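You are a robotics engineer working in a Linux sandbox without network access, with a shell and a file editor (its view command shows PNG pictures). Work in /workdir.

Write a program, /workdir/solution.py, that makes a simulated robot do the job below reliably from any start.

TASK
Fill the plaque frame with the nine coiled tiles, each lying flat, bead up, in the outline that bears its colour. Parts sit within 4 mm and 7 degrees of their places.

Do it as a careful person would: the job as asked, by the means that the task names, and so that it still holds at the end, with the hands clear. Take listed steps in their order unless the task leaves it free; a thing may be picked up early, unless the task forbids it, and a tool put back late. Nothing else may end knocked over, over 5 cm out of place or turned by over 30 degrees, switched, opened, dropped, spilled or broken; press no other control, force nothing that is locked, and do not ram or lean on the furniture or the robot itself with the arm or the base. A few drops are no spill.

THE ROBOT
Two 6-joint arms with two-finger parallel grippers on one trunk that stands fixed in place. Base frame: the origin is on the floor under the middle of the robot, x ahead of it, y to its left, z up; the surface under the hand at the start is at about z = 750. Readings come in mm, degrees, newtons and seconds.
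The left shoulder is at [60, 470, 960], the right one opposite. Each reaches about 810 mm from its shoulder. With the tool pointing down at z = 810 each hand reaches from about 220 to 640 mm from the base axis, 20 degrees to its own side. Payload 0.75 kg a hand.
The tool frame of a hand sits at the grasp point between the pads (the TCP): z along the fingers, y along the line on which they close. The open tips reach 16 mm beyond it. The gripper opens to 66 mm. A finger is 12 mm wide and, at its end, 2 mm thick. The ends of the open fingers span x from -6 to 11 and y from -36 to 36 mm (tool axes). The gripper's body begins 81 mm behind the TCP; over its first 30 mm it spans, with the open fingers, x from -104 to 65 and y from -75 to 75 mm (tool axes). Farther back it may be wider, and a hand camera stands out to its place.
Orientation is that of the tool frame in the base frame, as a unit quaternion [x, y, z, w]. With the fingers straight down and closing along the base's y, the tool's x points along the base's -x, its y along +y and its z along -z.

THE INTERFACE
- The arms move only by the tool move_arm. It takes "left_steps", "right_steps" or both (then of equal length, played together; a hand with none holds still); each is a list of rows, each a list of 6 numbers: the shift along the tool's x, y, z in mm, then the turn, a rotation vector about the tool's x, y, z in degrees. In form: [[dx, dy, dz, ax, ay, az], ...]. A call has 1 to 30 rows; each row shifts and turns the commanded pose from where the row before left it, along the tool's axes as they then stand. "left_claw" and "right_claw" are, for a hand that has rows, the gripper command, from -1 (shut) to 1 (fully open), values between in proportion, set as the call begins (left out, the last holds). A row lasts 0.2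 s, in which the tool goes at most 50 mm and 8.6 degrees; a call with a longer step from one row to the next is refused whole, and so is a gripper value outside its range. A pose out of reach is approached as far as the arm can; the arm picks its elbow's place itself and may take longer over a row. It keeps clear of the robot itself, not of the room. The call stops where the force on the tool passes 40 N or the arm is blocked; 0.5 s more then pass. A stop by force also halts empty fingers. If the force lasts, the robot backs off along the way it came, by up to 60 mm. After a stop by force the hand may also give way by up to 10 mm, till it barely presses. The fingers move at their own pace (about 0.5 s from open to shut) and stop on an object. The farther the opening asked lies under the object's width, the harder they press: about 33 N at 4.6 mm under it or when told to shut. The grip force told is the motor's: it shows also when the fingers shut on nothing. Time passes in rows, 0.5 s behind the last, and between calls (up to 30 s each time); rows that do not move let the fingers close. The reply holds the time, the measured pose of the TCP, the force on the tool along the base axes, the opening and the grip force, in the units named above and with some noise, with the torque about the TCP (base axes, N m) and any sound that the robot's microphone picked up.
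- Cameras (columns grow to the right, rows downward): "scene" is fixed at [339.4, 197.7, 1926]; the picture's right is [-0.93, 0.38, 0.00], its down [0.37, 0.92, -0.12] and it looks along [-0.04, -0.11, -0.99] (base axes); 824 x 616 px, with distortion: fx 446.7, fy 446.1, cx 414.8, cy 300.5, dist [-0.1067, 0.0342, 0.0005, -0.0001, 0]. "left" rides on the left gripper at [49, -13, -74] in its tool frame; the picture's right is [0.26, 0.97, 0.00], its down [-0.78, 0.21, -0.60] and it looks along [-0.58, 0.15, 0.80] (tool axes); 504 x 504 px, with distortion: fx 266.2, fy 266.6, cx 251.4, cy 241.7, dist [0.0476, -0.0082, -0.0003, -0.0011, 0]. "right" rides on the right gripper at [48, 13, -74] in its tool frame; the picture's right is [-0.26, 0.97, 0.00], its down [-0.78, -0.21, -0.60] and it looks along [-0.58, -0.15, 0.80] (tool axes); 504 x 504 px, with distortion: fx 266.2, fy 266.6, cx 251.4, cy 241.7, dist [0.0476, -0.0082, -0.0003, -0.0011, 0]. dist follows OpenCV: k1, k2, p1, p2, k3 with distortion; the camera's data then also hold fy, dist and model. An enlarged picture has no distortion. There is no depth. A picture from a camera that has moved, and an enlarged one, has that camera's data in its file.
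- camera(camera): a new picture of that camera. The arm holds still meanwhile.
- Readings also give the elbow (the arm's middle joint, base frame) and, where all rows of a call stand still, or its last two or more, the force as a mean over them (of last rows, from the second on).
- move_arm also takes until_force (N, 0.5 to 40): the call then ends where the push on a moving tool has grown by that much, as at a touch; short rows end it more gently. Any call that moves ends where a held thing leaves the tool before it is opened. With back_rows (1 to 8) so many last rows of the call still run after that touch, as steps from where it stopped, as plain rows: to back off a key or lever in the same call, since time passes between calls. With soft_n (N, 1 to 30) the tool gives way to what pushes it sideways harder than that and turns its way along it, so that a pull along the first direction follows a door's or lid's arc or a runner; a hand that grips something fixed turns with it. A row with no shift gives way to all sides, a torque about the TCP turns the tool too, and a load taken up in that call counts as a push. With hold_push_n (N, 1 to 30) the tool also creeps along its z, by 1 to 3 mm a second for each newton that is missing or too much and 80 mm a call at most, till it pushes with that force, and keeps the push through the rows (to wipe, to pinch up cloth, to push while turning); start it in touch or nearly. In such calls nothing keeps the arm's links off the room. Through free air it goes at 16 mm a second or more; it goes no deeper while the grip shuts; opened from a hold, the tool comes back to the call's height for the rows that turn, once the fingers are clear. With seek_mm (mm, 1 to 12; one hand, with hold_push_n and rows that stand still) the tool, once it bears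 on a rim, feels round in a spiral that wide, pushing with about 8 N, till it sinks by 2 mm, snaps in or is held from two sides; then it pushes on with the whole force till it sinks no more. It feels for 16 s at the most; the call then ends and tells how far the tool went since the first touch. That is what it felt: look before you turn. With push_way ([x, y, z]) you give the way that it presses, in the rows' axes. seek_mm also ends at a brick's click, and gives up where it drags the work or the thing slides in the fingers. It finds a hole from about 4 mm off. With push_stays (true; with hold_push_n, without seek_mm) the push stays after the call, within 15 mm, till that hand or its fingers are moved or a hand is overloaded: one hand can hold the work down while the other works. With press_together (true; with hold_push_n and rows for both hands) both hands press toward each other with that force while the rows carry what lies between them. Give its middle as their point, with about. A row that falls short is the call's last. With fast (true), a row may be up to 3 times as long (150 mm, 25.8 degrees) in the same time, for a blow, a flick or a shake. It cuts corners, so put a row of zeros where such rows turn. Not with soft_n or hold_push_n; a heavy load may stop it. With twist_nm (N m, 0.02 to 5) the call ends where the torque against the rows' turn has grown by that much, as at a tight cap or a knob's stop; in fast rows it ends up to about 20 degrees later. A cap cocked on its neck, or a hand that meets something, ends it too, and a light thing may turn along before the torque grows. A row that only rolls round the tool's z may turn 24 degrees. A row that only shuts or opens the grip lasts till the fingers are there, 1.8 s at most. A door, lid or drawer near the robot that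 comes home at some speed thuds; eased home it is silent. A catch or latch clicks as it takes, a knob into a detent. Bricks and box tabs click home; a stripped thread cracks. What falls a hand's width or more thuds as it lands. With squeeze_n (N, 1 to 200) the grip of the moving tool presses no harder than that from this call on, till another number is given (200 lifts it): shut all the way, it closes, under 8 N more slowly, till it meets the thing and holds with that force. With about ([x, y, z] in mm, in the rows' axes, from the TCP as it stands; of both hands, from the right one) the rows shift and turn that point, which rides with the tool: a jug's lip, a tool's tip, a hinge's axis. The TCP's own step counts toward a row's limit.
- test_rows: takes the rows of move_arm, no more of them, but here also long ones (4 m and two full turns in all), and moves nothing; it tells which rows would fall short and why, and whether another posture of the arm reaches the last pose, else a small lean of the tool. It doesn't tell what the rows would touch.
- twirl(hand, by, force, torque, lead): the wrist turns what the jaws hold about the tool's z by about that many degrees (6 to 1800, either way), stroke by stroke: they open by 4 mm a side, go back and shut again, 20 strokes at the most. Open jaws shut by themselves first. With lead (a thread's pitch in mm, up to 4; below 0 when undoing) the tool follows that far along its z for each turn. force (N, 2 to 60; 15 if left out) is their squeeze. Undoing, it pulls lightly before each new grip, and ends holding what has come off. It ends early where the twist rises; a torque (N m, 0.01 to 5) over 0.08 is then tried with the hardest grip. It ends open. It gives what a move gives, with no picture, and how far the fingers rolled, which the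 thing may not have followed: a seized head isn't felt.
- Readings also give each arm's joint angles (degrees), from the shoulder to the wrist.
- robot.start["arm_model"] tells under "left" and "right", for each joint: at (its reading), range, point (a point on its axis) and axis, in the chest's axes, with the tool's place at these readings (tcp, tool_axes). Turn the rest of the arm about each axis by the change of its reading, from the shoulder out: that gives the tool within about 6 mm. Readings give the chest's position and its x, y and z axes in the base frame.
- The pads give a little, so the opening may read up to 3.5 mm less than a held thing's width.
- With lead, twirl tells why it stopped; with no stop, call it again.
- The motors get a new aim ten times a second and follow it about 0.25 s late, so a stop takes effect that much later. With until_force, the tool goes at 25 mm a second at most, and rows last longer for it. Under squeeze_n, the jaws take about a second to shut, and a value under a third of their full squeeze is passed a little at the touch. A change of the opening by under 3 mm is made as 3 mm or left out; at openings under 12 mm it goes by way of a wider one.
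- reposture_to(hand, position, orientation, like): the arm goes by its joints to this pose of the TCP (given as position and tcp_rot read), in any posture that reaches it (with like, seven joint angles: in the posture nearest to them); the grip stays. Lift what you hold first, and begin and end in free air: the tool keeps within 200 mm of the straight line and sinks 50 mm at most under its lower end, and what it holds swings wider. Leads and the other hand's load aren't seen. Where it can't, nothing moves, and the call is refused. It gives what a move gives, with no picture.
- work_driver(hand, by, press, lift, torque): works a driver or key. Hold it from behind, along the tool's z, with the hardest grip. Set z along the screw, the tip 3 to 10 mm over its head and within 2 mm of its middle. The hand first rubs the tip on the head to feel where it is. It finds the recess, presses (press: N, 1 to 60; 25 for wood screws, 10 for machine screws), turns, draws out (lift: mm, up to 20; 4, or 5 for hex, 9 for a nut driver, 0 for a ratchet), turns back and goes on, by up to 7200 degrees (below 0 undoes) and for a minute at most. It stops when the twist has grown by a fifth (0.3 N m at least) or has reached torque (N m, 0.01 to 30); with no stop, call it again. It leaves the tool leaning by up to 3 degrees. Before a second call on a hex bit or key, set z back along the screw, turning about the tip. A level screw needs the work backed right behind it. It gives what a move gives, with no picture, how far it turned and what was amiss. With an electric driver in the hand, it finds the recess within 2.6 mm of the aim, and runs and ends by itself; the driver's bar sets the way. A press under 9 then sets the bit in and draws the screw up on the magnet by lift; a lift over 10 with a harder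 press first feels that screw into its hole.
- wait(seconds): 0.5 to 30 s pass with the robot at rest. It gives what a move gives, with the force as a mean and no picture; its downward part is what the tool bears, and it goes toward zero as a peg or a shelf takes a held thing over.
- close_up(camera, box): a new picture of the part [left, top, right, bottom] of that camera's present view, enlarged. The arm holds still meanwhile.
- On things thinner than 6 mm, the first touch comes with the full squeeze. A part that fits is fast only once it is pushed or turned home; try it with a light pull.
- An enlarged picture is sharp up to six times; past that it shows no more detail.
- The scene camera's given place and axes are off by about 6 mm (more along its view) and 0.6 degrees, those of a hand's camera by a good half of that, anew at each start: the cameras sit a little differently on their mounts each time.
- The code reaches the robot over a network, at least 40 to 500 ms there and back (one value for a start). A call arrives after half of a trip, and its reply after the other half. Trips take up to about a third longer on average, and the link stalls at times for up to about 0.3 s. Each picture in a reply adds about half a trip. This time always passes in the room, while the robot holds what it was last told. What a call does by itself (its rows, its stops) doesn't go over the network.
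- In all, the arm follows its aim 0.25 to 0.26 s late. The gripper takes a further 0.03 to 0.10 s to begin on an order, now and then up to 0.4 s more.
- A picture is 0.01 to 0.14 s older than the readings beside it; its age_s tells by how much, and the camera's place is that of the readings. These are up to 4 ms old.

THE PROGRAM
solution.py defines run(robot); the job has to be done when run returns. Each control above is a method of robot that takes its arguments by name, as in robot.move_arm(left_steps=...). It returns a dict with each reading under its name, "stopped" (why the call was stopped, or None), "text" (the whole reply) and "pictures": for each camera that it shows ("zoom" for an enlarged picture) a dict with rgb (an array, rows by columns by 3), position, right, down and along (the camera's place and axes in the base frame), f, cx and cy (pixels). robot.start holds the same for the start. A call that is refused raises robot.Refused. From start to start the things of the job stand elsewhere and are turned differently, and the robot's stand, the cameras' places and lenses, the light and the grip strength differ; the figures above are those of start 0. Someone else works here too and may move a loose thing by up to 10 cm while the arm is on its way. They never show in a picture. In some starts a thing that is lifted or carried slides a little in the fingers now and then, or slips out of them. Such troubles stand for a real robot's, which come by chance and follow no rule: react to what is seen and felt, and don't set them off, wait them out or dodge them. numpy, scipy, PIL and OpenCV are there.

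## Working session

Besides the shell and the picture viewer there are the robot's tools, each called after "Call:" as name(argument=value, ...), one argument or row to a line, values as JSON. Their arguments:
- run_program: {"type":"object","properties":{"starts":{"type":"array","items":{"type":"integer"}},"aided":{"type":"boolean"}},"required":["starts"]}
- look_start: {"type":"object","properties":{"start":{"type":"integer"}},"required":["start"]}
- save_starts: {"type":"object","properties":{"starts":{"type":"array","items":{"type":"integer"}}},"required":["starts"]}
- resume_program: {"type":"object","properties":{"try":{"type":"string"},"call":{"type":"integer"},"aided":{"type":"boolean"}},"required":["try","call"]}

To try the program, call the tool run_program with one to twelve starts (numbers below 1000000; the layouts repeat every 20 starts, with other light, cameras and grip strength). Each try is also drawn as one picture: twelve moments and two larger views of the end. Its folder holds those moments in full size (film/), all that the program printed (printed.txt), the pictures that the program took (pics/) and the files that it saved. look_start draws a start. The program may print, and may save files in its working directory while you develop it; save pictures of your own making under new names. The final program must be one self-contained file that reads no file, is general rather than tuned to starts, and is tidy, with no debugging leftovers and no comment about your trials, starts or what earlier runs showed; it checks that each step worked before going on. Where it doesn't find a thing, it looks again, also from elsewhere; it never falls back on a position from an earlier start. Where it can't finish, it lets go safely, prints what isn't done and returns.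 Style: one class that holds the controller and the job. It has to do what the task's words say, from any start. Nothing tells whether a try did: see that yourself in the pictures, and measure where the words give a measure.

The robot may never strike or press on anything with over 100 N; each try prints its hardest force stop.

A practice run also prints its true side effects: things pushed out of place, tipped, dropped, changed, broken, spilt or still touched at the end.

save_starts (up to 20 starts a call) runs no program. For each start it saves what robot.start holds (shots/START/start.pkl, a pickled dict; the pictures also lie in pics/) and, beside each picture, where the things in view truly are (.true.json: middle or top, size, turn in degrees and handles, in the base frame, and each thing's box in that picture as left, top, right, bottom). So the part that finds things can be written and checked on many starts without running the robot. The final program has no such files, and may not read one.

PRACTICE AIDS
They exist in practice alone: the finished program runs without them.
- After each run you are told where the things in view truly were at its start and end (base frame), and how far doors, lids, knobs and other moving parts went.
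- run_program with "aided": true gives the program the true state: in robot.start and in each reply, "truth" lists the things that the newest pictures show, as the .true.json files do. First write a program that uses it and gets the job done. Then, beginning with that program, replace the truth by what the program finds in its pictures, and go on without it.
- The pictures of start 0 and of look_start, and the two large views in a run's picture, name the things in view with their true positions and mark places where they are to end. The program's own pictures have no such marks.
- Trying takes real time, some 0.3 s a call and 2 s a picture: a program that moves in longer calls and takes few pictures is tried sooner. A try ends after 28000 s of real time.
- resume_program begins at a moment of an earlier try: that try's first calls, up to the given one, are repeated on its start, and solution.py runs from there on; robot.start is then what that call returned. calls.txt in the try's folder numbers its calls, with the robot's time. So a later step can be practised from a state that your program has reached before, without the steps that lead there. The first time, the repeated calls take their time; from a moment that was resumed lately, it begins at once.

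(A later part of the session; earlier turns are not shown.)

```bash
cd /workdir && ls && wc -l src/*.py && cat build.sh && cat src/a_geometry.py
```

```text
__pycache__
ba_plaque.py
brief.sh
build.sh
cam.py
ds.py
exp1.py
exp2.py
exp3.py
exp4.py
fits.pkl
held011.pkl
kin.py
lib.py
model0.py
mont.py
o1.txt
o2.txt
pics
rim.py
runs
shots
solution.py
src
start0
t1.py
t10.py
t11.py
t12.py
t13.py
t14.py
t15.py
t2.py
t3.py
t4.py
t5.py
t6.py
t7.py
t8.py
t9.py
v
  157 src/a_geometry.py
  461 src/b_vision.py
  182 src/c_arm.py
  464 src/d_job.py
   65 src/z_debug.py
 1329 total
#!/bin/bash
cd /workdir
if [ "$1" = final ]; then cat src/[a-y]_*.py > solution.py; else cat src/*.py $1 > solution.py; fi
python3 -m py_compile solution.py && wc -l solution.py
"""Fills the plaque frame with the nine coiled tiles.

Lengths are in mm, angles in degrees, and poses are 4 x 4 matrices.
"""
from collections import namedtuple
from functools import lru_cache
from types import SimpleNamespace

import cv2
import numpy as np
from numpy.linalg import inv as inverse
from scipy.optimize import minimize
from scipy.spatial.transform import Rotation

# The plaque, in its own axes: the origin is in the middle of its floor.
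MESH = np.array([[(-92.8, 68.8), (-19.8, 68.8), (21.9, 68.8), (92.8, 68.8)],
                 [(-92.8, 29.8), (-37.8, 16.7), (39.0, 30.7), (92.8, 13.7)],
                 [(-92.8, -11.9), (-23.8, -30.1), (24.0, -16.0), (92.8, -33.1)],
                 [(-92.8, -68.8), (-41.7, -68.8), (39.9, -68.8), (92.8, -68.8)]])
COLOURS = ("beige", "purple", "pink", "blue", "red", "white", "brown", "yellow", "green")
PAPER = np.array([92.1, 68.1])        # half sizes of the printed sheet,
WALLS = np.array([93.5, 69.5])        # of the opening
OUTSIDE = np.array([105.5, 81.5])     # and of the whole frame
RIM = 8.0
SPREAD = 0.5                          # the outer tiles lie so far outward, to leave room for the inner ones
TABLE_Z, FLOOR_Z, BOARD_Z = 750.0, 758.0, 758.0

# A tile, in its own axes: the origin is on its underside, under the bead.
INSET = 0.55                          # by so much it is smaller than its outline
THICKNESS, HEIGHT, BEAD_WIDTH = 8.0, 25.0, 14.0
BEAD = np.array([0, 0, (THICKNESS + HEIGHT) / 2])
CORD_Z, CORD_PITCH, CORD_FIRST = 7.0, 2.5, 1.25

Tile = namedtuple("Tile", "colour home corners normals offsets")


# ---------------------------------------------------------------- geometry

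def pose(position=(0, 0, 0), turn=(0, 0, 0)):
    """The pose with this position and this rotation vector."""
    result = np.eye(4)
    result[:3, :3] = cv2.Rodrigues(np.radians(np.asarray(turn, float)))[0]
    result[:3, 3] = position
    return result


def flat_pose(x, y, z, yaw):
    return pose((x, y, z), (0, 0, yaw))


def apply(matrix, points):
    return np.asarray(points, float) @ matrix[:3, :3].T + matrix[:3, 3]


def turn_of(matrix):
    return np.degrees(Rotation.from_matrix(matrix[:3, :3]).as_rotvec())


def yaw_of(matrix):
    return np.degrees(np.arctan2(matrix[1, 0] - matrix[0, 1], matrix[0, 0] + matrix[1, 1]))


def tilt_of(matrix):
    return np.degrees(np.arccos(np.clip(matrix[2, 2], -1, 1)))


def difference(goal, now):
    """The shift and the turn from one pose to another, in the axes that both are given in."""
    return np.r_[goal[:3, 3] - now[:3, 3], turn_of(goal @ inverse(now))]


def moved(matrix, change):
    """A pose after a shift and a turn about its own origin, both in the axes that it is given in."""
    result = pose(turn=change[3:]) @ matrix
    result[:3, 3] = matrix[:3, 3] + change[:3]
    return result


def raised(matrix, height):
    return pose((0, 0, height)) @ matrix


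def distance(first, second):
    """How far apart two poses lie, seen from above."""
    return np.linalg.norm(first[:2, 3] - second[:2, 3])


def levelled(matrix, z):
    return flat_pose(*matrix[:2, 3], z, yaw_of(matrix))


def at_height(points, z):
    return np.concatenate([points, np.full(points.shape[:-1] + (1,), z)], -1)


def unit(vectors):
    return vectors / np.linalg.norm(vectors, axis=-1, keepdims=True)


def make_tile(index):
    """The tile that belongs in one outline of the plaque."""
    row, column = divmod(index, 3)
    cell = MESH[[row + 1, row + 1, row, row], [column, column + 1, column + 1, column]]
    following = np.roll(cell, -1, 0)
    areas = cell[:, 0] * following[:, 1] - cell[:, 1] * following[:, 0]
    home = areas @ (cell + following) / (3 * areas.sum())
    normals = unit(following - cell) @ np.array([[0, 1], [-1, 0]])
    offsets = (normals * (cell - home)).sum(1) + INSET
    corners = np.array([np.linalg.solve(normals[[i - 1, i]], offsets[[i - 1, i]]) for i in range(4)])
    return Tile(COLOURS[index], home, corners, normals, offsets)


TILES = {colour: make_tile(index) for index, colour in enumerate(COLOURS)}


def insets(tile, points):
    """How far points in a tile's plane lie inside each of its four edges."""
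    return points[..., :2] @ tile.normals.T - tile.offsets


def outline(tile, place):
    return apply(place, at_height(tile.corners, 0.0))


def gap(tile, place, other, other_place):
    """The width of the gap between two tiles; it is below zero where they overlap."""
    relative = inverse(place) @ other_place
    return max((-insets(tile, outline(other, relative))).min(0).max(),
               (-insets(other, outline(tile, inverse(relative)))).min(0).max())


def home_of(tile, spread=0.0):
    """A tile's place in the plaque, moved toward the nearest walls by spread."""
    return flat_pose(*(tile.home + spread * np.sign(tile.home) * (np.abs(tile.home) > 20)), 0, 0)


def wall_gaps(tile, place):
    return WALLS - np.abs(outline(tile, place)[:, :2]).max(0)


def room(tile, place, laid):
    """The narrowest gap between a tile at a pose in the plaque and the walls or the tiles laid."""
    return min([*wall_gaps(tile, place), *(gap(tile, place, TILES[colour], other) for colour, other in laid.items())])


def roomiest_seat(tile, laid):
    """The pose in the plaque that leaves a tile most room beside those laid, the walls and those to come."""
    def crowding(change):
        place = home_of(tile, SPREAD) @ flat_pose(*change[:2], 0, change[2])
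        gaps = list(wall_gaps(tile, place) + 0.7)
        gaps += [gap(tile, place, other, laid.get(other.colour, home_of(other, SPREAD)))
                 for other in TILES.values() if other is not tile]
        return 0.5 * np.logaddexp.reduce(-2 * np.array(gaps)) + 0.05 * change @ change

    change = minimize(crowding, np.zeros(3), method="Nelder-Mead",
                      options={"initial_simplex": 0.6 * np.eye(4, 3), "xatol": 0.03, "fatol": 0.01}).x
    return home_of(tile, SPREAD) @ flat_pose(*change[:2], 0, change[2])
```

```bash
cd /workdir && cat src/b_vision.py
```

```text
# ---------------------------------------------------------------- pictures

# A picture with the pose of its camera. For a hand's camera, hand holds the
# tool's pose in the camera's axes and the opening of the fingers.
View = namedtuple("View", "rgb camera lens hand")
Fit = namedtuple("Fit", "pose score support")
Marks = namedtuple("Marks", "points normals shifts weights")
PIXEL = 0.4


def make_view(picture):
    camera = np.eye(4)
    axes = np.array([picture["right"], picture["down"], picture["along"]], float).T
    camera[:3, :3] = Rotation.from_matrix(axes).as_matrix()
    camera[:3, 3] = picture["position"]
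    lens = (picture["f"], picture.get("fy", picture["f"]), picture["cx"], picture["cy"],
            *picture.get("dist", np.zeros(5))[:4])
    return View(np.asarray(picture["rgb"], np.float32), camera, lens, None)


def project(view, frame, points):
    """The pixels of points that are given in the axes of a frame."""
    fx, fy, cx, cy, k1, k2, p1, p2 = view.lens
    local = apply(inverse(view.camera) @ frame, points)
    depth = np.maximum(local[..., 2], 1e-3)
    x, y = np.clip(local[..., 0] / depth, -1.6, 1.6), np.clip(local[..., 1] / depth, -1.6, 1.6)
    r2 = x * x + y * y
    radial = 1 + r2 * (k1 + k2 * r2)
    return np.stack([fx * (x * radial + 2 * p1 * x * y + p2 * (r2 + 2 * x * x)) + cx,
                     fy * (y * radial + 2 * p2 * x * y + p1 * (r2 + 2 * y * y)) + cy], -1)


def in_sight(view, frame, points):
    """Which points lie in the picture and are not behind the camera's own fingers."""
    pixels = project(view, frame, points)
    seen = (pixels > 1).all(-1) & (pixels < np.array(view.rgb.shape[1::-1]) - 2).all(-1)
    if view.hand is not None:
        tool, opening = view.hand
        eye = inverse(tool)[:3, 3]
        rays = apply(inverse(view.camera @ tool) @ frame, points) - eye
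        for z, front in ((17.5, 8.0), (-10.0, 15.0), (-40.0, 24.0)):
            crossing = eye + rays * ((z - eye[2]) / np.maximum(rays[..., 2:], 1e-3))
            seen &= (crossing[..., 0] > front) | (np.abs(crossing[..., 1]) < opening / 2 - 2)
    return seen


def sample(view, frame, points):
    """The colours at a two-dimensional array of points."""
    pixels = project(view, frame, points).astype(np.float32)
    return cv2.remap(view.rgb, pixels[..., 0], pixels[..., 1], cv2.INTER_CUBIC,
                     borderMode=cv2.BORDER_REPLICATE).clip(0, 255)


@lru_cache(maxsize=32)
def grid(half_x, half_y, z=0.0, step=PIXEL):
    """Points of a plane, with x along the columns and y along the rows."""
    x, y = (np.arange(-round(half / step), round(half / step) + 1) * step for half in (half_x, half_y))
    return at_height(np.stack(np.meshgrid(x, y), -1), z)


def blur(image, size, step=PIXEL):
    if np.iscomplexobj(image):
        return blur(image.real, size, step) + 1j * blur(image.imag, size, step)
    return cv2.GaussianBlur(np.ascontiguousarray(image, np.float32), (0, 0), size / step)


def stripes(colours, step=PIXEL):
    """The part of a plane's brightness that varies as finely as the cords, at even contrast."""
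    brightness = np.log(colours.mean(-1) + 15)
    band = blur(brightness, 0.35, step) - blur(brightness, 0.8, step)
    return band / np.sqrt(blur(band * band, 1.8, step) + 0.006 ** 2)


def grain(colours, step=PIXEL):
    """The direction of fine stripes as a doubled angle; the length is near 1 for clear ones."""
    brightness = np.log(colours.mean(-1) + 15)
    band = blur(brightness, 0.35, step) - blur(brightness, 0.8, step)
    down, across = np.gradient(band, step)
    slope = across + 1j * down
    return blur(slope * slope, 1.2, step) / (blur(np.abs(slope) ** 2, 1.2, step) + 0.015 ** 2)


def behind_tile(tile, eye, points):
    """Which points a tile or its bead hides from an eye; both are given in the tile's axes."""
    rays = (eye - points) / (eye[2] - points[..., 2:])
    hidden = np.zeros(points.shape[:-1], bool)
    for z in (0.0, THICKNESS):
        crossing = points + rays * (z - points[..., 2:])
        hidden |= (points[..., 2] < z + 2) & (insets(tile, crossing).min(-1) > -1.5)
    return hidden | behind_bead(eye, points)


def behind_bead(eye, points):
    rays = (eye - points) / (eye[2] - points[..., 2:])
    z = points[..., 2] - (points * rays)[..., :2].sum(-1) / ((rays[..., :2] ** 2).sum(-1) + 1e-9)
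    nearest = points + rays * (np.clip(z, THICKNESS + 2, HEIGHT - 2) - points[..., 2])[..., None]
    return np.hypot(nearest[..., 0], nearest[..., 1]) < BEAD_WIDTH / 2 + 2


def unhidden(view, frame, points, others):
    """Which points are in sight, given other tiles as (tile, pose) pairs."""
    seen = in_sight(view, frame, points)
    for tile, place in others:
        back = inverse(place)
        seen &= ~behind_tile(tile, apply(back, view.camera[:3, 3]), apply(back @ frame, points))
    return seen


def cord_points(tile, step=1.6):
    """Points spread over a tile's coil, and the direction across the cord at each."""
    points = grid(48, 38, CORD_Z, step).reshape(-1, 3)
    depths = insets(tile, points)
    keep = (depths.min(1) > 0.5) & (np.hypot(points[:, 0], points[:, 1]) > BEAD_WIDTH / 2 + 2.5)
    return points[keep], tile.normals[depths[keep].argmin(1)]


def match_grain(field, step, points, normals, yaws):
    """Finds the shift and the yaw at which the normals at these points agree best with a grain field."""
    half = int(np.linalg.norm(points, axis=1).max() / step) + 2
    image = np.dstack([field.real, field.imag]).astype(np.float32)
    best = (-1.0, np.zeros(2), 0.0)
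    for yaw in yaws:
        spin = np.exp(1j * np.radians(yaw))
        places = (points[:, 0] + 1j * points[:, 1]) * spin / step
        doubled = ((normals[:, 0] + 1j * normals[:, 1]) * spin) ** 2
        pattern = np.zeros((2 * half + 1, 2 * half + 1, 2), np.float32)
        np.add.at(pattern, (np.rint(places.imag).astype(int) + half, np.rint(places.real).astype(int) + half),
                  np.c_[doubled.real, doubled.imag])
        scores = cv2.matchTemplate(image, pattern, cv2.TM_CCORR) / len(points)
        _, score, _, place = cv2.minMaxLoc(scores)
        if score > best[0]:
            best = (score, (np.array(place) + half - (np.array(field.shape[::-1]) - 1) / 2) * step, yaw)
    return best


def search_plane(view, frame, points, normals, reach, yaws, others=()):
    """Slides and turns a frame in its own plane until marks on it match the picture's grain."""
    half = 1.2 * (int((np.linalg.norm(points[:, :2], axis=1).max() + reach) / 1.2) + 3)
    plane = grid(half, half, float(np.median(points[:, 2])))
    field = grain(sample(view, frame, plane))[::3, ::3] * unhidden(view, frame, plane[::3, ::3], others)
    score, shift, yaw = match_grain(field, 3 * PIXEL, points[:, :2], normals, yaws)
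    return frame @ flat_pose(*shift, 0, yaw), score


def mark_jacobian(eye, marks):
    """How marks seem to shift along their normals as the frame that bears them shifts and turns."""
    rays = marks.points - eye
    lever = at_height(marks.normals, 0.0)
    lever[:, 2] = -(marks.normals * rays[:, :2]).sum(1) / rays[:, 2]
    return np.c_[lever, np.radians(np.cross(marks.points, lever))]


def solve_step(jacobian, shifts, weights, spread, pull, stiffness):
    """A robust least-squares step, drawn toward pull with the given stiffness matrix."""
    step = np.zeros(jacobian.shape[1])
    for width in (4 * spread, 2 * spread, spread):
        robust = weights / (1 + ((shifts - jacobian @ step) / width) ** 2)
        step = np.linalg.solve(jacobian.T @ (jacobian * robust[:, None]) + stiffness,
                               jacobian.T @ (robust * shifts) + stiffness @ pull)
    return step


def join_marks(groups):
    empty = Marks(np.zeros((0, 3)), np.zeros((0, 2)), np.zeros(0), np.zeros(0))
    return Marks(*map(np.concatenate, zip(empty, *groups)))


def wrap(shifts):
    return (shifts + CORD_PITCH / 2) % CORD_PITCH - CORD_PITCH / 2


def read_cords(view, frame, members, others, span=1):
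    """Marks on the cords of tiles that ride on a frame, given as (tile, pose in the frame).

    Their shifts are known only up to whole cords. Also gives the pairs of marks
    that lie span apart along one edge's cords, and how well each mark agrees.
    """
    plane = grid(48, 38.4, CORD_Z)
    coarse = plane[::4, ::4]
    groups, pairs, agreement, count = [], [np.zeros((0, 2), int)], [np.zeros((0, 2))], 0
    for tile, local in members:
        place = frame @ local
        neighbours = [(other, frame @ spot) for other, spot in members if other is not tile]
        seen = unhidden(view, place, coarse, [*others, *neighbours])
        seen &= ~behind_bead(apply(inverse(place), view.camera[:3, 3]), coarse)
        depths = insets(tile, plane)
        depth, nearest = depths.min(-1), depths.argmin(-1)
        usable = cv2.resize(seen.astype(np.float32), plane.shape[1::-1]) * np.clip(depth - 0.3, 0, 1)
        if usable.sum() < 300:
            continue
        waves = stripes(sample(view, place, plane)) * np.exp(-2j * np.pi * (depth - CORD_FIRST) / CORD_PITCH)
        agreement.append(np.c_[waves.real[usable > 0.5], usable[usable > 0.5]])
        for edge in range(4):
            area = usable * (nearest == edge)
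            keep = (area[::4, ::4] > 0.5) & (blur(area, 1.5)[::4, ::4] > 0.4)
            phases = blur(waves * area, 1.5)[::4, ::4][keep]
            groups.append(Marks(apply(local, coarse[keep]), np.tile(local[:2, :2] @ tile.normals[edge], (len(phases), 1)),
                                -np.angle(phases) * CORD_PITCH / (2 * np.pi), 0.06 * np.abs(phases) ** 2))
            index = np.full(keep.shape, -1)
            index[keep] = count + np.arange(len(phases))
            count += len(phases)
            for near, far in ((index[:-span], index[span:]), (index[:, :-span], index[:, span:])):
                pairs.append(np.stack([near, far], -1)[(near >= 0) & (far >= 0)])
    return join_marks(groups), np.concatenate(pairs), np.concatenate(agreement).prod(1) / 0.7


def no_marks(frame, reach):
    return join_marks([])


def improve(view, frame, members, others, edges, guess, stiffness, span=0):
    """One step toward the true pose; with a span it goes by the cords' spacing and direction alone."""
    cords, pairs, agreement = read_cords(view, frame, members, others, max(span, 1))
    lines = edges(frame, 3.0 if span else 1.2)
    eye = apply(inverse(frame), view.camera[:3, 3])
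    jacobian, shifts, weights = mark_jacobian(eye, cords), cords.shifts, cords.weights
    if span:
        near, far = pairs.T
        jacobian = np.r_[jacobian[far] - jacobian[near], 0.02 * span * jacobian]
        shifts = np.r_[wrap(shifts[far] - shifts[near]), 0 * shifts]
        weights = np.r_[np.sqrt(weights[far] * weights[near]), weights] * 6
    step = solve_step(np.r_[jacobian, mark_jacobian(eye, lines)], np.r_[shifts, lines.shifts],
                      np.r_[weights, lines.weights], 0.2 + 0.05 * span,
                      difference(inverse(frame) @ guess, np.eye(4)), stiffness)
    hits = lines.weights * (np.abs(lines.shifts) < 0.4)
    total = 0.01 * len(agreement) + len(hits) + 5
    return Fit(frame @ pose(step[:3], step[3:]), (0.01 * agreement.sum() + hits.sum()) / total, total - 5)


def shift_candidates(view, frame, members, others, edges, reach):
    """The shifts within the plane at which the cords fit, the best first."""
    shifts = grid(*reach, 0.0, 0.2)[..., :2]
    cords, lines = read_cords(view, frame, members, others)[0], edges(frame, 3.0)
    scores = np.exp(-((lines.shifts - shifts @ lines.normals.T) / 0.5) ** 2) @ lines.weights
    directions, index = np.unique(cords.normals, axis=0, return_inverse=True)
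    for number, normal in enumerate(directions):
        own = index.ravel() == number
        phase = np.exp(2j * np.pi * cords.shifts[own] / CORD_PITCH) @ cords.weights[own]
        scores = scores + (phase * np.exp(-2j * np.pi * (shifts @ normal) / CORD_PITCH)).real
    peaks = (scores >= cv2.dilate(scores, np.ones((7, 7)))) & (scores >= 0.4 * scores.max())
    order = np.argsort(-scores[peaks] * (1 - 0.04 * np.linalg.norm(shifts[peaks], axis=1)))
    return shifts[peaks][order[:6]] if scores.max() > 0 else np.zeros((1, 2))


def refine(view, frame, members, others=(), edges=no_marks, guess=None, doubt=(20, 20, 20, 15, 15, 15),
           reach=(4.4, 4.4), spans=(2, 3, 5)):
    """The exact pose of a frame that is placed to within reach; doubt is that of the guessed pose."""
    terms = (members, others, edges, frame if guess is None else guess, np.diag((0.25 / np.array(doubt)) ** 2))
    for span in spans:
        frame = improve(view, frame, *terms, span).pose
    fits = []
    for shift in shift_candidates(view, frame, members, others, edges, reach):
        fit = Fit(frame @ pose((*shift, 0)), 0, 0)
        for _ in range(3):
            fit = improve(view, fit.pose, *terms)
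        fits.append(fit)
    best = max(fits, key=lambda fit: (fit.score - 0.4) * (fit.support + 5))
    return improve(view, best.pose, *terms)


def fit_tile(view, tile, guess, reach, turn, others=(), doubt=(20, 20, 20, 15, 15, 15)):
    """Finds a tile within reach and turn of a guessed pose."""
    members = [(tile, np.eye(4))]
    points, normals = cord_points(tile)
    place = search_plane(view, guess, points, normals, reach, np.arange(-turn, turn + 1, 4.0), others)[0]
    for span in (1, 2, 2):
        place = improve(view, place, members, others, no_marks, place, np.diag((0.25 / np.array(doubt)) ** 2), span).pose
    place = search_plane(view, place, points, normals, 5, [0], others)[0]
    return refine(view, place, members, others, guess=guess, doubt=doubt)


def fit_held(view, tile, guess, tool):
    """Finds a tile whose bead lies midway between the pads, though it may have slid or turned there."""
    across = guess[:3, :3].T @ tool[:3, 1]
    local = inverse(flat_pose(*BEAD, np.degrees(np.arctan2(-across[0], across[1]))))
    frame = guess @ inverse(local)
    frame[:3, 3] -= (inverse(tool) @ frame)[1, 3] * tool[:3, 1]
    fit = refine(view, frame, [(tile, local)], doubt=(3, 1, 2, 8, 8, 15), reach=(5.6, 1.4), spans=(1, 2, 2, 3, 5))
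    return fit._replace(pose=fit.pose @ local)


# ---------------------------------------------------------------- the plaque in a picture

def along_segments(segments, z, spacing=3.0, margin=5.0):
    """Points along segments, and the normals to their left."""
    points, normals = [], []
    for start, end in segments:
        way = unit(end - start)
        distances = np.arange(margin, np.linalg.norm(end - start) - margin, spacing)
        points.append(start + distances[:, None] * way)
        normals.append(np.tile((-way[1], way[0]), (len(distances), 1)))
    return at_height(np.concatenate(points), z), np.concatenate(normals)


def along_rectangle(half, z, spacing=3.0):
    corners = half * np.array([(1, 1), (-1, 1), (-1, -1), (1, -1)])
    return along_segments(zip(corners, np.roll(corners, -1, 0)), z, spacing)


def along_lines(spacing=3.0):
    rows = [(MESH[r, c], MESH[r, c + 1]) for r in (1, 2) for c in range(3)]
    columns = [(MESH[r, c], MESH[r + 1, c]) for c in (1, 2) for r in range(3)]
    return along_segments(rows + columns, 0.0, spacing)


def profiles(view, frame, points, normals, reach):
    """The brightness across marks, every 0.1 mm."""
    offsets = np.arange(-round(reach * 10), round(reach * 10) + 1) / 10
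    across = points[:, None] + offsets[:, None] * at_height(normals, 0.0)[:, None]
    along = at_height(normals[:, ::-1] * (1, -1), 0.0)[:, None]
    brightness = np.mean([sample(view, frame, across + step * along).mean(-1) for step in (-1, 0, 1)], 0)
    return cv2.GaussianBlur(brightness, (21, 1), 2.5)


def peak_marks(points, normals, response, valid, weight):
    """Marks at the peaks of responses that are given across them every 0.1 mm."""
    peak = response.argmax(1)
    valid = valid[np.arange(len(peak)), peak] & (peak > 0) & (peak < response.shape[1] - 1)
    return Marks(points, normals, (peak - (response.shape[1] - 1) / 2) / 10, weight * valid)


def paper_marks(view, plaque, others, reach):
    """Marks on the printed lines and on the sheet's edge, where nothing hides them."""
    eye = apply(inverse(plaque), view.camera[:3, 3])
    groups = []
    for is_line, (points, normals) in ((True, along_lines()), (False, along_rectangle(PAPER, 0.0))):
        over_rim = points + (eye - points) * RIM / eye[2]
        seen = (np.abs(over_rim[:, :2]) < WALLS - 0.7).all(1)
        for side in (-1.5, 1.5):
            seen &= unhidden(view, plaque, points + side * at_height(normals, 0.0), others)
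        if not seen.any():
            continue
        points, normals = points[seen], normals[seen]
        level = profiles(view, plaque, points, normals, reach + 1.3)
        before, here, after = level[:, :-26], level[:, 13:-13], level[:, 26:]
        if is_line:
            groups.append(peak_marks(points, normals, before + after - 2 * here,
                                     np.minimum(before, after) > 1.03 * here + 2, 1.0))
        else:
            groups.append(peak_marks(points, normals, level[:, 17:-9] - level[:, 9:-17], after > 1.3 * before + 5, 0.4))
    return join_marks(groups)


def rim_profiles(view, plaque, reach):
    """Points on the middle of the rim, their normals and the fine detail of the brightness across them."""
    points, normals = along_rectangle((WALLS + OUTSIDE + 2.5) / 2, RIM, 6.0)
    level = np.log(profiles(view, plaque, points, normals, 6.5 + reach + 0.5) + 15)
    return points, normals, level[:, 10:] - level[:, :-10]


def rim_marks(view, plaque, reference, reach):
    """Marks on the rim, by its look in an earlier picture of the same camera."""
    points, normals, detail = rim_profiles(view, plaque, reach)
    response = np.array([cv2.matchTemplate(now[None], then[None], cv2.TM_CCORR_NORMED)[0]
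                         for now, then in zip(detail, reference)])
    return peak_marks(points, normals, response, response > 0.75, 1.0)


def plaque_features(laid):
    """Points and normals of all that shows a direction on a plaque with tiles laid as (tile, pose) pairs."""
    points, normals = along_lines(1.0)
    features = [(points, normals), along_rectangle(PAPER, 0.0, 2.0), along_rectangle(OUTSIDE, RIM, 2.0)]
    for tile, place in laid:
        points, normals = cord_points(tile, 3.2)
        features.append((apply(place, points), normals @ place[:2, :2].T))
    return [np.concatenate(part) for part in zip(*features)]


def search_plaque(view, guess, laid, reach, yaws, others=()):
    """The plaque's pose to about 2 mm, and a score."""
    points, normals = plaque_features(laid)
    eye = apply(inverse(guess), view.camera[:3, 3])
    height = CORD_Z / 2
    points = eye + (points - eye) * ((eye[2] - height) / (eye[2] - points[:, 2:]))
    return search_plane(view, guess, points, normals, reach, yaws, others)


def bright_rectangles(view, count):
    """The likeliest poses of an empty plaque, up to a half turn: a bright sheet with a dark rim on all sides."""
    step, centre = 3.0, flat_pose(400, 0, FLOOR_Z, 0)
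    plane, window = grid(420, 750, 0.0, step), grid(135, 135, 0.0, step)
    image = np.log(sample(view, centre, plane).min(-1) + 25).astype(np.float32)
    margin, found = len(window) // 2, []
    for yaw in range(0, 180, 5):
        local = apply(flat_pose(0, 0, 0, -yaw), window)[..., :2]
        contrasts = []
        for axis, sign in ((0, 1), (0, -1), (1, 1), (1, -1)):
            outward = sign * local[..., axis] - WALLS[axis]
            beside = np.abs(local[..., 1 - axis]) < PAPER[1 - axis]
            sheet, rim = beside & (outward > -20) & (outward < -5), beside & (outward > 0) & (outward < 10)
            contrasts.append(cv2.matchTemplate(image, np.float32(sheet / sheet.sum() - rim / rim.sum()), cv2.TM_CCORR))
        scores = np.min(contrasts, 0)
        peaks = np.nonzero(scores >= cv2.dilate(scores, np.ones((21, 21))))
        found += [(scores[r, c], centre @ flat_pose(*plane[r + margin, c + margin], yaw)) for r, c in zip(*peaks)]
    chosen = []
    for _, place in sorted(found, key=lambda item: -item[0]):
        if len(chosen) < count and all(distance(place, other) > 40 for other in chosen):
            chosen.append(place)
    return chosen


# ---------------------------------------------------------------- tiles in a picture

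def hue_at(view, frame, points):
    """The median colour at some points, without its brightness."""
    colour = np.log(np.median(sample(view, frame, points[None])[0], 0) + 20)
    return colour - colour.mean()


def spot_tiles(view, centre, half):
    """Places of the table that show coiled cord; for each, every tile's best pose there and its score."""
    step, frame = 0.6, flat_pose(*centre, BOARD_Z, 0)
    plane = grid(half, half, CORD_Z, step)
    field = grain(sample(view, frame, plane), step)[::3, ::3] * in_sight(view, frame, plane[::3, ::3])
    plane, step = plane[::3, ::3], 3 * step
    strength = blur(np.abs(field), 12, step) - 0.7 * np.abs(blur(field, 12, step))
    peaks = (strength >= cv2.dilate(strength, np.ones((21, 21)))) & (strength > 0.15)
    padded = np.pad(field, 38)

    def match(tile, row, column):
        points, normals = cord_points(tile, 2.4)
        window = padded[row:row + 77, column:column + 77]
        score, shift, yaw = match_grain(window, step, points[:, :2], normals, range(0, 360, 8))
        return Fit(frame @ flat_pose(*(plane[row, column, :2] + shift), 0, yaw), score, 0)

    spots, places = [], []
    for peak in zip(*np.nonzero(peaks)):
        first = match(TILES[COLOURS[0]], *peak)
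        if first.score > 0.43 and all(distance(first.pose, place) > 10 for place in places):
            places.append(first.pose)
            spots.append({colour: match(tile, *peak) for colour, tile in TILES.items()})
    return spots


# ---------------------------------------------------------------- the fingers in a picture

def find_fingertips(view, tool, opening):
    """How far the fingertips lie from where the tool's pose puts them, in its axes, and how clearly they show."""
    points, ways = [], []
    for side in (1, -1):
        y = side * (opening / 2 + 0.35)
        edges = (((10.4, y + side * 8.7, 1), (7.5, y + side * 1.7, 16)), ((7.5, y, 16), (-2.5, y, 16)),
                 ((-2.5, y, 16), (-5.4, y, 1)))
        for start, end in np.array(edges):
            points += list(start + np.linspace(0.15, 0.85, 10)[:, None] * (end - start))
            ways += [side * unit(end - start)] * 10
    points = np.array(points)
    tangents = unit(project(view, tool, points + 0.1 * np.array(ways)) - project(view, tool, points))
    down, across = np.gradient(cv2.GaussianBlur(np.log(view.rgb.mean(-1) + 15), (0, 0), 1.5))
    axes = (inverse(tool) @ view.camera)[:3, :3]
    shift = np.zeros(3)
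    for side_reach, depth_reach, count in ((11, 16, 33), (1.2, 3, 13)):
        sideways, depths = np.linspace(-side_reach, side_reach, count), np.linspace(-depth_reach, depth_reach, 17)
        shifts = shift + np.stack(np.meshgrid(sideways, sideways, depths), -1).reshape(-1, 3) @ axes.T
        pixels = project(view, tool, points + shifts[:, None]).astype(np.float32)
        slopes = [cv2.remap(image, pixels[..., 0], pixels[..., 1], cv2.INTER_LINEAR) for image in (across, down)]
        scores = np.tanh((slopes[1] * tangents[:, 0] - slopes[0] * tangents[:, 1]) / 0.12).mean(1)
        shift = shifts[scores.argmax()]
    return shift, scores.max()
```

```bash
cd /workdir && cat src/c_arm.py
```

```text
# ---------------------------------------------------------------- the arms

Chain = namedtuple("Chain", "points axes angles tool")
JOINTS = [0, 1, 3, 4, 5, 6]           # the third of the seven readings is no joint
DOWN = pose(turn=(0, 180, 0))
FULL_OPENING = 66.0
ERROR_SIZES = np.array([1.0, 1.5, 1.5, 2.5, 2.5, 2.5, 10, 10, 5, 1.0, 1.0, 0.3])


def make_chain(model, chest):
    tool = np.eye(4)
    tool[:3, :3] = Rotation.from_matrix(np.transpose(model["tool_axes"])).as_matrix()
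    tool[:3, 3] = model["tcp"]
    return Chain(apply(chest, model["point"])[JOINTS], unit(np.array(model["axis"])[JOINTS]) @ chest[:3, :3].T,
                 np.array(model["at"])[JOINTS], chest @ tool)


def forward(chain, joints):
    """The tool's pose, a point on each joint's axis, and the axes."""
    link, points, axes = np.eye(4), [], []
    for point, axis, angle in zip(chain.points, chain.axes, joints - chain.angles):
        points.append(apply(link, point))
        axes.append(link[:3, :3] @ axis)
        hinge = pose(turn=angle * axis)
        hinge[:3, 3] = point - hinge[:3, :3] @ point
        link = link @ hinge
    return link @ chain.tool, np.array(points), np.array(axes)


def levers(points, axes, place):
    """How a place shifts and turns for each degree about each axis."""
    return np.c_[np.radians(np.cross(axes, place - points)), axes].T


def solve_joints(chain, goal, joints):
    """The joint angles near the given ones that bring the tool to a pose."""
    for _ in range(60):
        tool, points, axes = forward(chain, joints)
        miss, jacobian = difference(goal, tool), levers(points, axes, tool[:3, 3])
        if np.abs(miss).max() < 1e-3:
            break
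        step = np.linalg.solve(jacobian.T @ jacobian + 1e-3 * np.eye(6), jacobian.T @ miss)
        joints = joints + step * min(1, 15 / np.abs(step).max())
    return joints


def half_turns(angle):
    return (angle + 180) % 360 - 180


def bearing(chain, position):
    x, y = (position - chain.points[1])[:2]
    return np.degrees(np.arctan2(y, x))


def to_stance(chain, tool):
    """A downward tool pose as position, lean about x and y, and roll away from the arm's own bearing."""
    upright = tool @ DOWN
    axis = np.cross((0, 0, 1), upright[:3, 2])
    lean = axis * tilt_of(upright) / (np.linalg.norm(axis) + 1e-12)
    return np.r_[tool[:3, 3], lean[:2], half_turns(yaw_of(upright) - bearing(chain, tool[:3, 3]))]


def from_stance(chain, stance):
    yaw = stance[5] + bearing(chain, stance[:3])
    return pose(stance[:3], (*stance[3:5], 0)) @ flat_pose(0, 0, 0, yaw) @ DOWN


def route(chain, start, goal, step=30.0, turn=7.0):
    """Poses along the straight way between two downward poses, on which the wrist keeps within its roll."""
    first, last = to_stance(chain, start), to_stance(chain, goal)
    count = 1
    while True:
        poses = [from_stance(chain, stance) for stance in np.linspace(first, last, count + 1)]
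        rows = np.array(rows_through(poses))
        excess = max(np.linalg.norm(rows[:, :3], axis=1).max() / step, np.linalg.norm(rows[:, 3:], axis=1).max() / turn)
        if excess <= 1:
            return poses[1:]
        count = int(count * excess) + 1


def rows_through(poses):
    steps = [inverse(before) @ after for before, after in zip(poses, poses[1:])]
    return [[*map(float, step[:3, 3]), *map(float, turn_of(step))] for step in steps]


def make_arm(name, start):
    """What is known about one arm. Its errors are six joint offsets, a shift of its foot and a bend of its hand."""
    chest = pose(start["chest position"])
    chest[:3, :3] = Rotation.from_matrix(np.transpose(start["chest axes"])).as_matrix()
    chain = make_chain(start["arm_model"][name], chest)
    mount = inverse(read_pose(start, name)) @ make_view(start["pictures"][name]).camera
    return SimpleNamespace(name=name, side=np.sign(chain.points[0, 1]), chain=chain, mount=mount, eye=mount,
                           errors=np.zeros(12), covariance=np.diag(ERROR_SIZES ** 2), joints=chain.angles,
                           tool=chain.tool, command=chain.tool, opening=FULL_OPENING, held=None)


def read_pose(reply, name):
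    tool = pose(reply[f"{name}_position"])
    tool[:3, :3] = Rotation.from_quat(reply[f"{name}_tcp_rot"]).as_matrix()
    return tool


def true_tool(arm):
    """Where the fingers are, as far as the arm's errors are known."""
    return pose(arm.errors[6:9]) @ forward(arm.chain, arm.joints + arm.errors[:6])[0] @ pose(turn=arm.errors[9:])


def as_read(arm, goal):
    """What the arm's pose reads when the fingers are at the goal."""
    goal = pose(-arm.errors[6:9]) @ goal @ pose(turn=-arm.errors[9:])
    seed = np.array([-bearing(arm.chain, goal[:3, 3]), 30, 80, 0, 70, to_stance(arm.chain, goal)[5]])
    return forward(arm.chain, solve_joints(arm.chain, goal, seed) - arm.errors[:6])[0]


def learn_errors(arm, seen, known, doubt):
    """Corrects the arm's errors by a known thing that its camera sees; gives where it is seen then."""
    tool, (_, points, axes) = arm.tool, forward(arm.chain, arm.joints + arm.errors[:6])
    jacobian = np.c_[levers(points, axes, seen[:3, 3]), np.eye(6, 3), levers(tool[:3, 3], tool[:3, :3].T, seen[:3, 3])]
    miss, covariance = difference(known, seen), arm.covariance + np.diag((0.05 * ERROR_SIZES) ** 2)
    trust = np.linalg.inv(jacobian @ covariance @ jacobian.T + np.diag(np.square(doubt)))
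    if miss @ trust @ miss < 30:
        gain = covariance @ jacobian.T @ trust
        arm.errors, arm.covariance = arm.errors + gain @ miss, covariance - gain @ jacobian @ covariance
        arm.tool = true_tool(arm)
    return arm.tool @ inverse(tool) @ seen


# ---------------------------------------------------------------- ways to hold a tile

GRIP_POINT = np.array([2.3, 0.0, 10.3])       # where the bead's middle lies between the pads
BODY = np.array([(-104, 35, -81), (-104, -35, -81), (68, 35, -70), (68, -35, -70),
                 (25, 75, -81), (25, -75, -81), (-40, 75, -81), (-40, -75, -81)])
LEANS = np.repeat([0, 8, -8, 15, -15, 22, -22, 29, -29], 36)
GRASPS = np.array([flat_pose(*BEAD, 10 * index) @ pose(turn=(0, lean, 0)) @ DOWN
                   @ pose(-GRIP_POINT) for index, lean in enumerate(LEANS)])
HOPELESS = 60.0


def squash(arm):
    """How the fingers' squeeze narrows the tile that they hold, as a mapping of the base frame."""
    return arm.tool @ np.diag([1, np.clip(arm.opening / BEAD_WIDTH, 0.8, 1), 1, 1]) @ inverse(arm.tool)


def strain(arm, tools):
    """How awkward each of these tool poses is for an arm."""
    shoulder = arm.chain.points[1] + arm.errors[6:9]
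    wrists = tools[:, :3, 3] - np.linalg.norm(arm.chain.tool[:3, 3] - arm.chain.points[4]) * tools[:, :3, 2] - shoulder
    stretch = np.linalg.norm(wrists + (0, 0, 50), axis=1)
    yaws = np.arctan2(-tools[:, 1, 0] - tools[:, 0, 1], tools[:, 1, 1] - tools[:, 0, 0])
    roll = np.abs(half_turns(np.degrees(yaws - np.arctan2(wrists[:, 1], wrists[:, 0]))))
    body = tools[:, None, 0, :3] @ BODY.T
    nearest, farthest = tools[:, 0, 3] + body.min((1, 2)), tools[:, 0, 3] + body.max((1, 2))
    return ((np.maximum(stretch - 535, 0) / 20) ** 2 + HOPELESS * (stretch > 578)
            + (np.maximum(roll - 135, 0) / 15) ** 2 + HOPELESS * (roll > 160)
            + (np.maximum(184 - nearest, 0) / 5) ** 2
            + np.maximum(body.max((1, 2)) - 70, 0) / 8 * np.clip((farthest - 380) / 60, 0, 1)
            + (np.degrees(np.arccos(-np.clip(tools[:, 2, 2], -1, 1))) / 13) ** 2)


def blindness(tile):
    """For each grasp, how little of the plaque the hand's camera sees while the tile is set in."""
    marks = grid(*PAPER, 0.0, 8.0).reshape(-1, 3) - (*tile.home, 0)
    ahead, aside = GRASPS[:, :3, 0] @ marks.T, GRASPS[:, :3, 1] @ marks.T
    seen = (ahead > 5) & (ahead < 70) & (np.abs(aside) < 95) & (insets(tile, marks).min(1) < -5)
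    return (np.maximum(90 - seen.sum(1), 0) / 30) ** 2


def clear_spots(view, plaque, places):
    """Places where the table or a board is bare and even, and the middle of the robot's reach is near."""
    step, centre = 4.0, flat_pose(340, 0, BOARD_Z, 0)
    plane = grid(200, 240, 0.0, step)
    image = cv2.medianBlur(np.log(sample(view, centre, plane) + 20).astype(np.float32), 3)
    edges = cv2.morphologyEx(image, cv2.MORPH_GRADIENT, np.ones((3, 3))).max(-1)
    roughness = cv2.dilate(edges, cv2.getStructuringElement(cv2.MORPH_ELLIPSE, (19, 19)))[12:-12:3, 15:-15:3]
    points = apply(centre, plane[12:-12:3, 15:-15:3])
    free = (np.abs(apply(inverse(plaque), points)[..., :2]) > OUTSIDE + 48).any(-1) & (points[..., 0] > 245)
    for place in places:
        free &= np.linalg.norm(points[..., :2] - place[:2, 3], axis=-1) > 92
    return points[free], np.minimum(roughness[free] / 0.12, 4) ** 2
```

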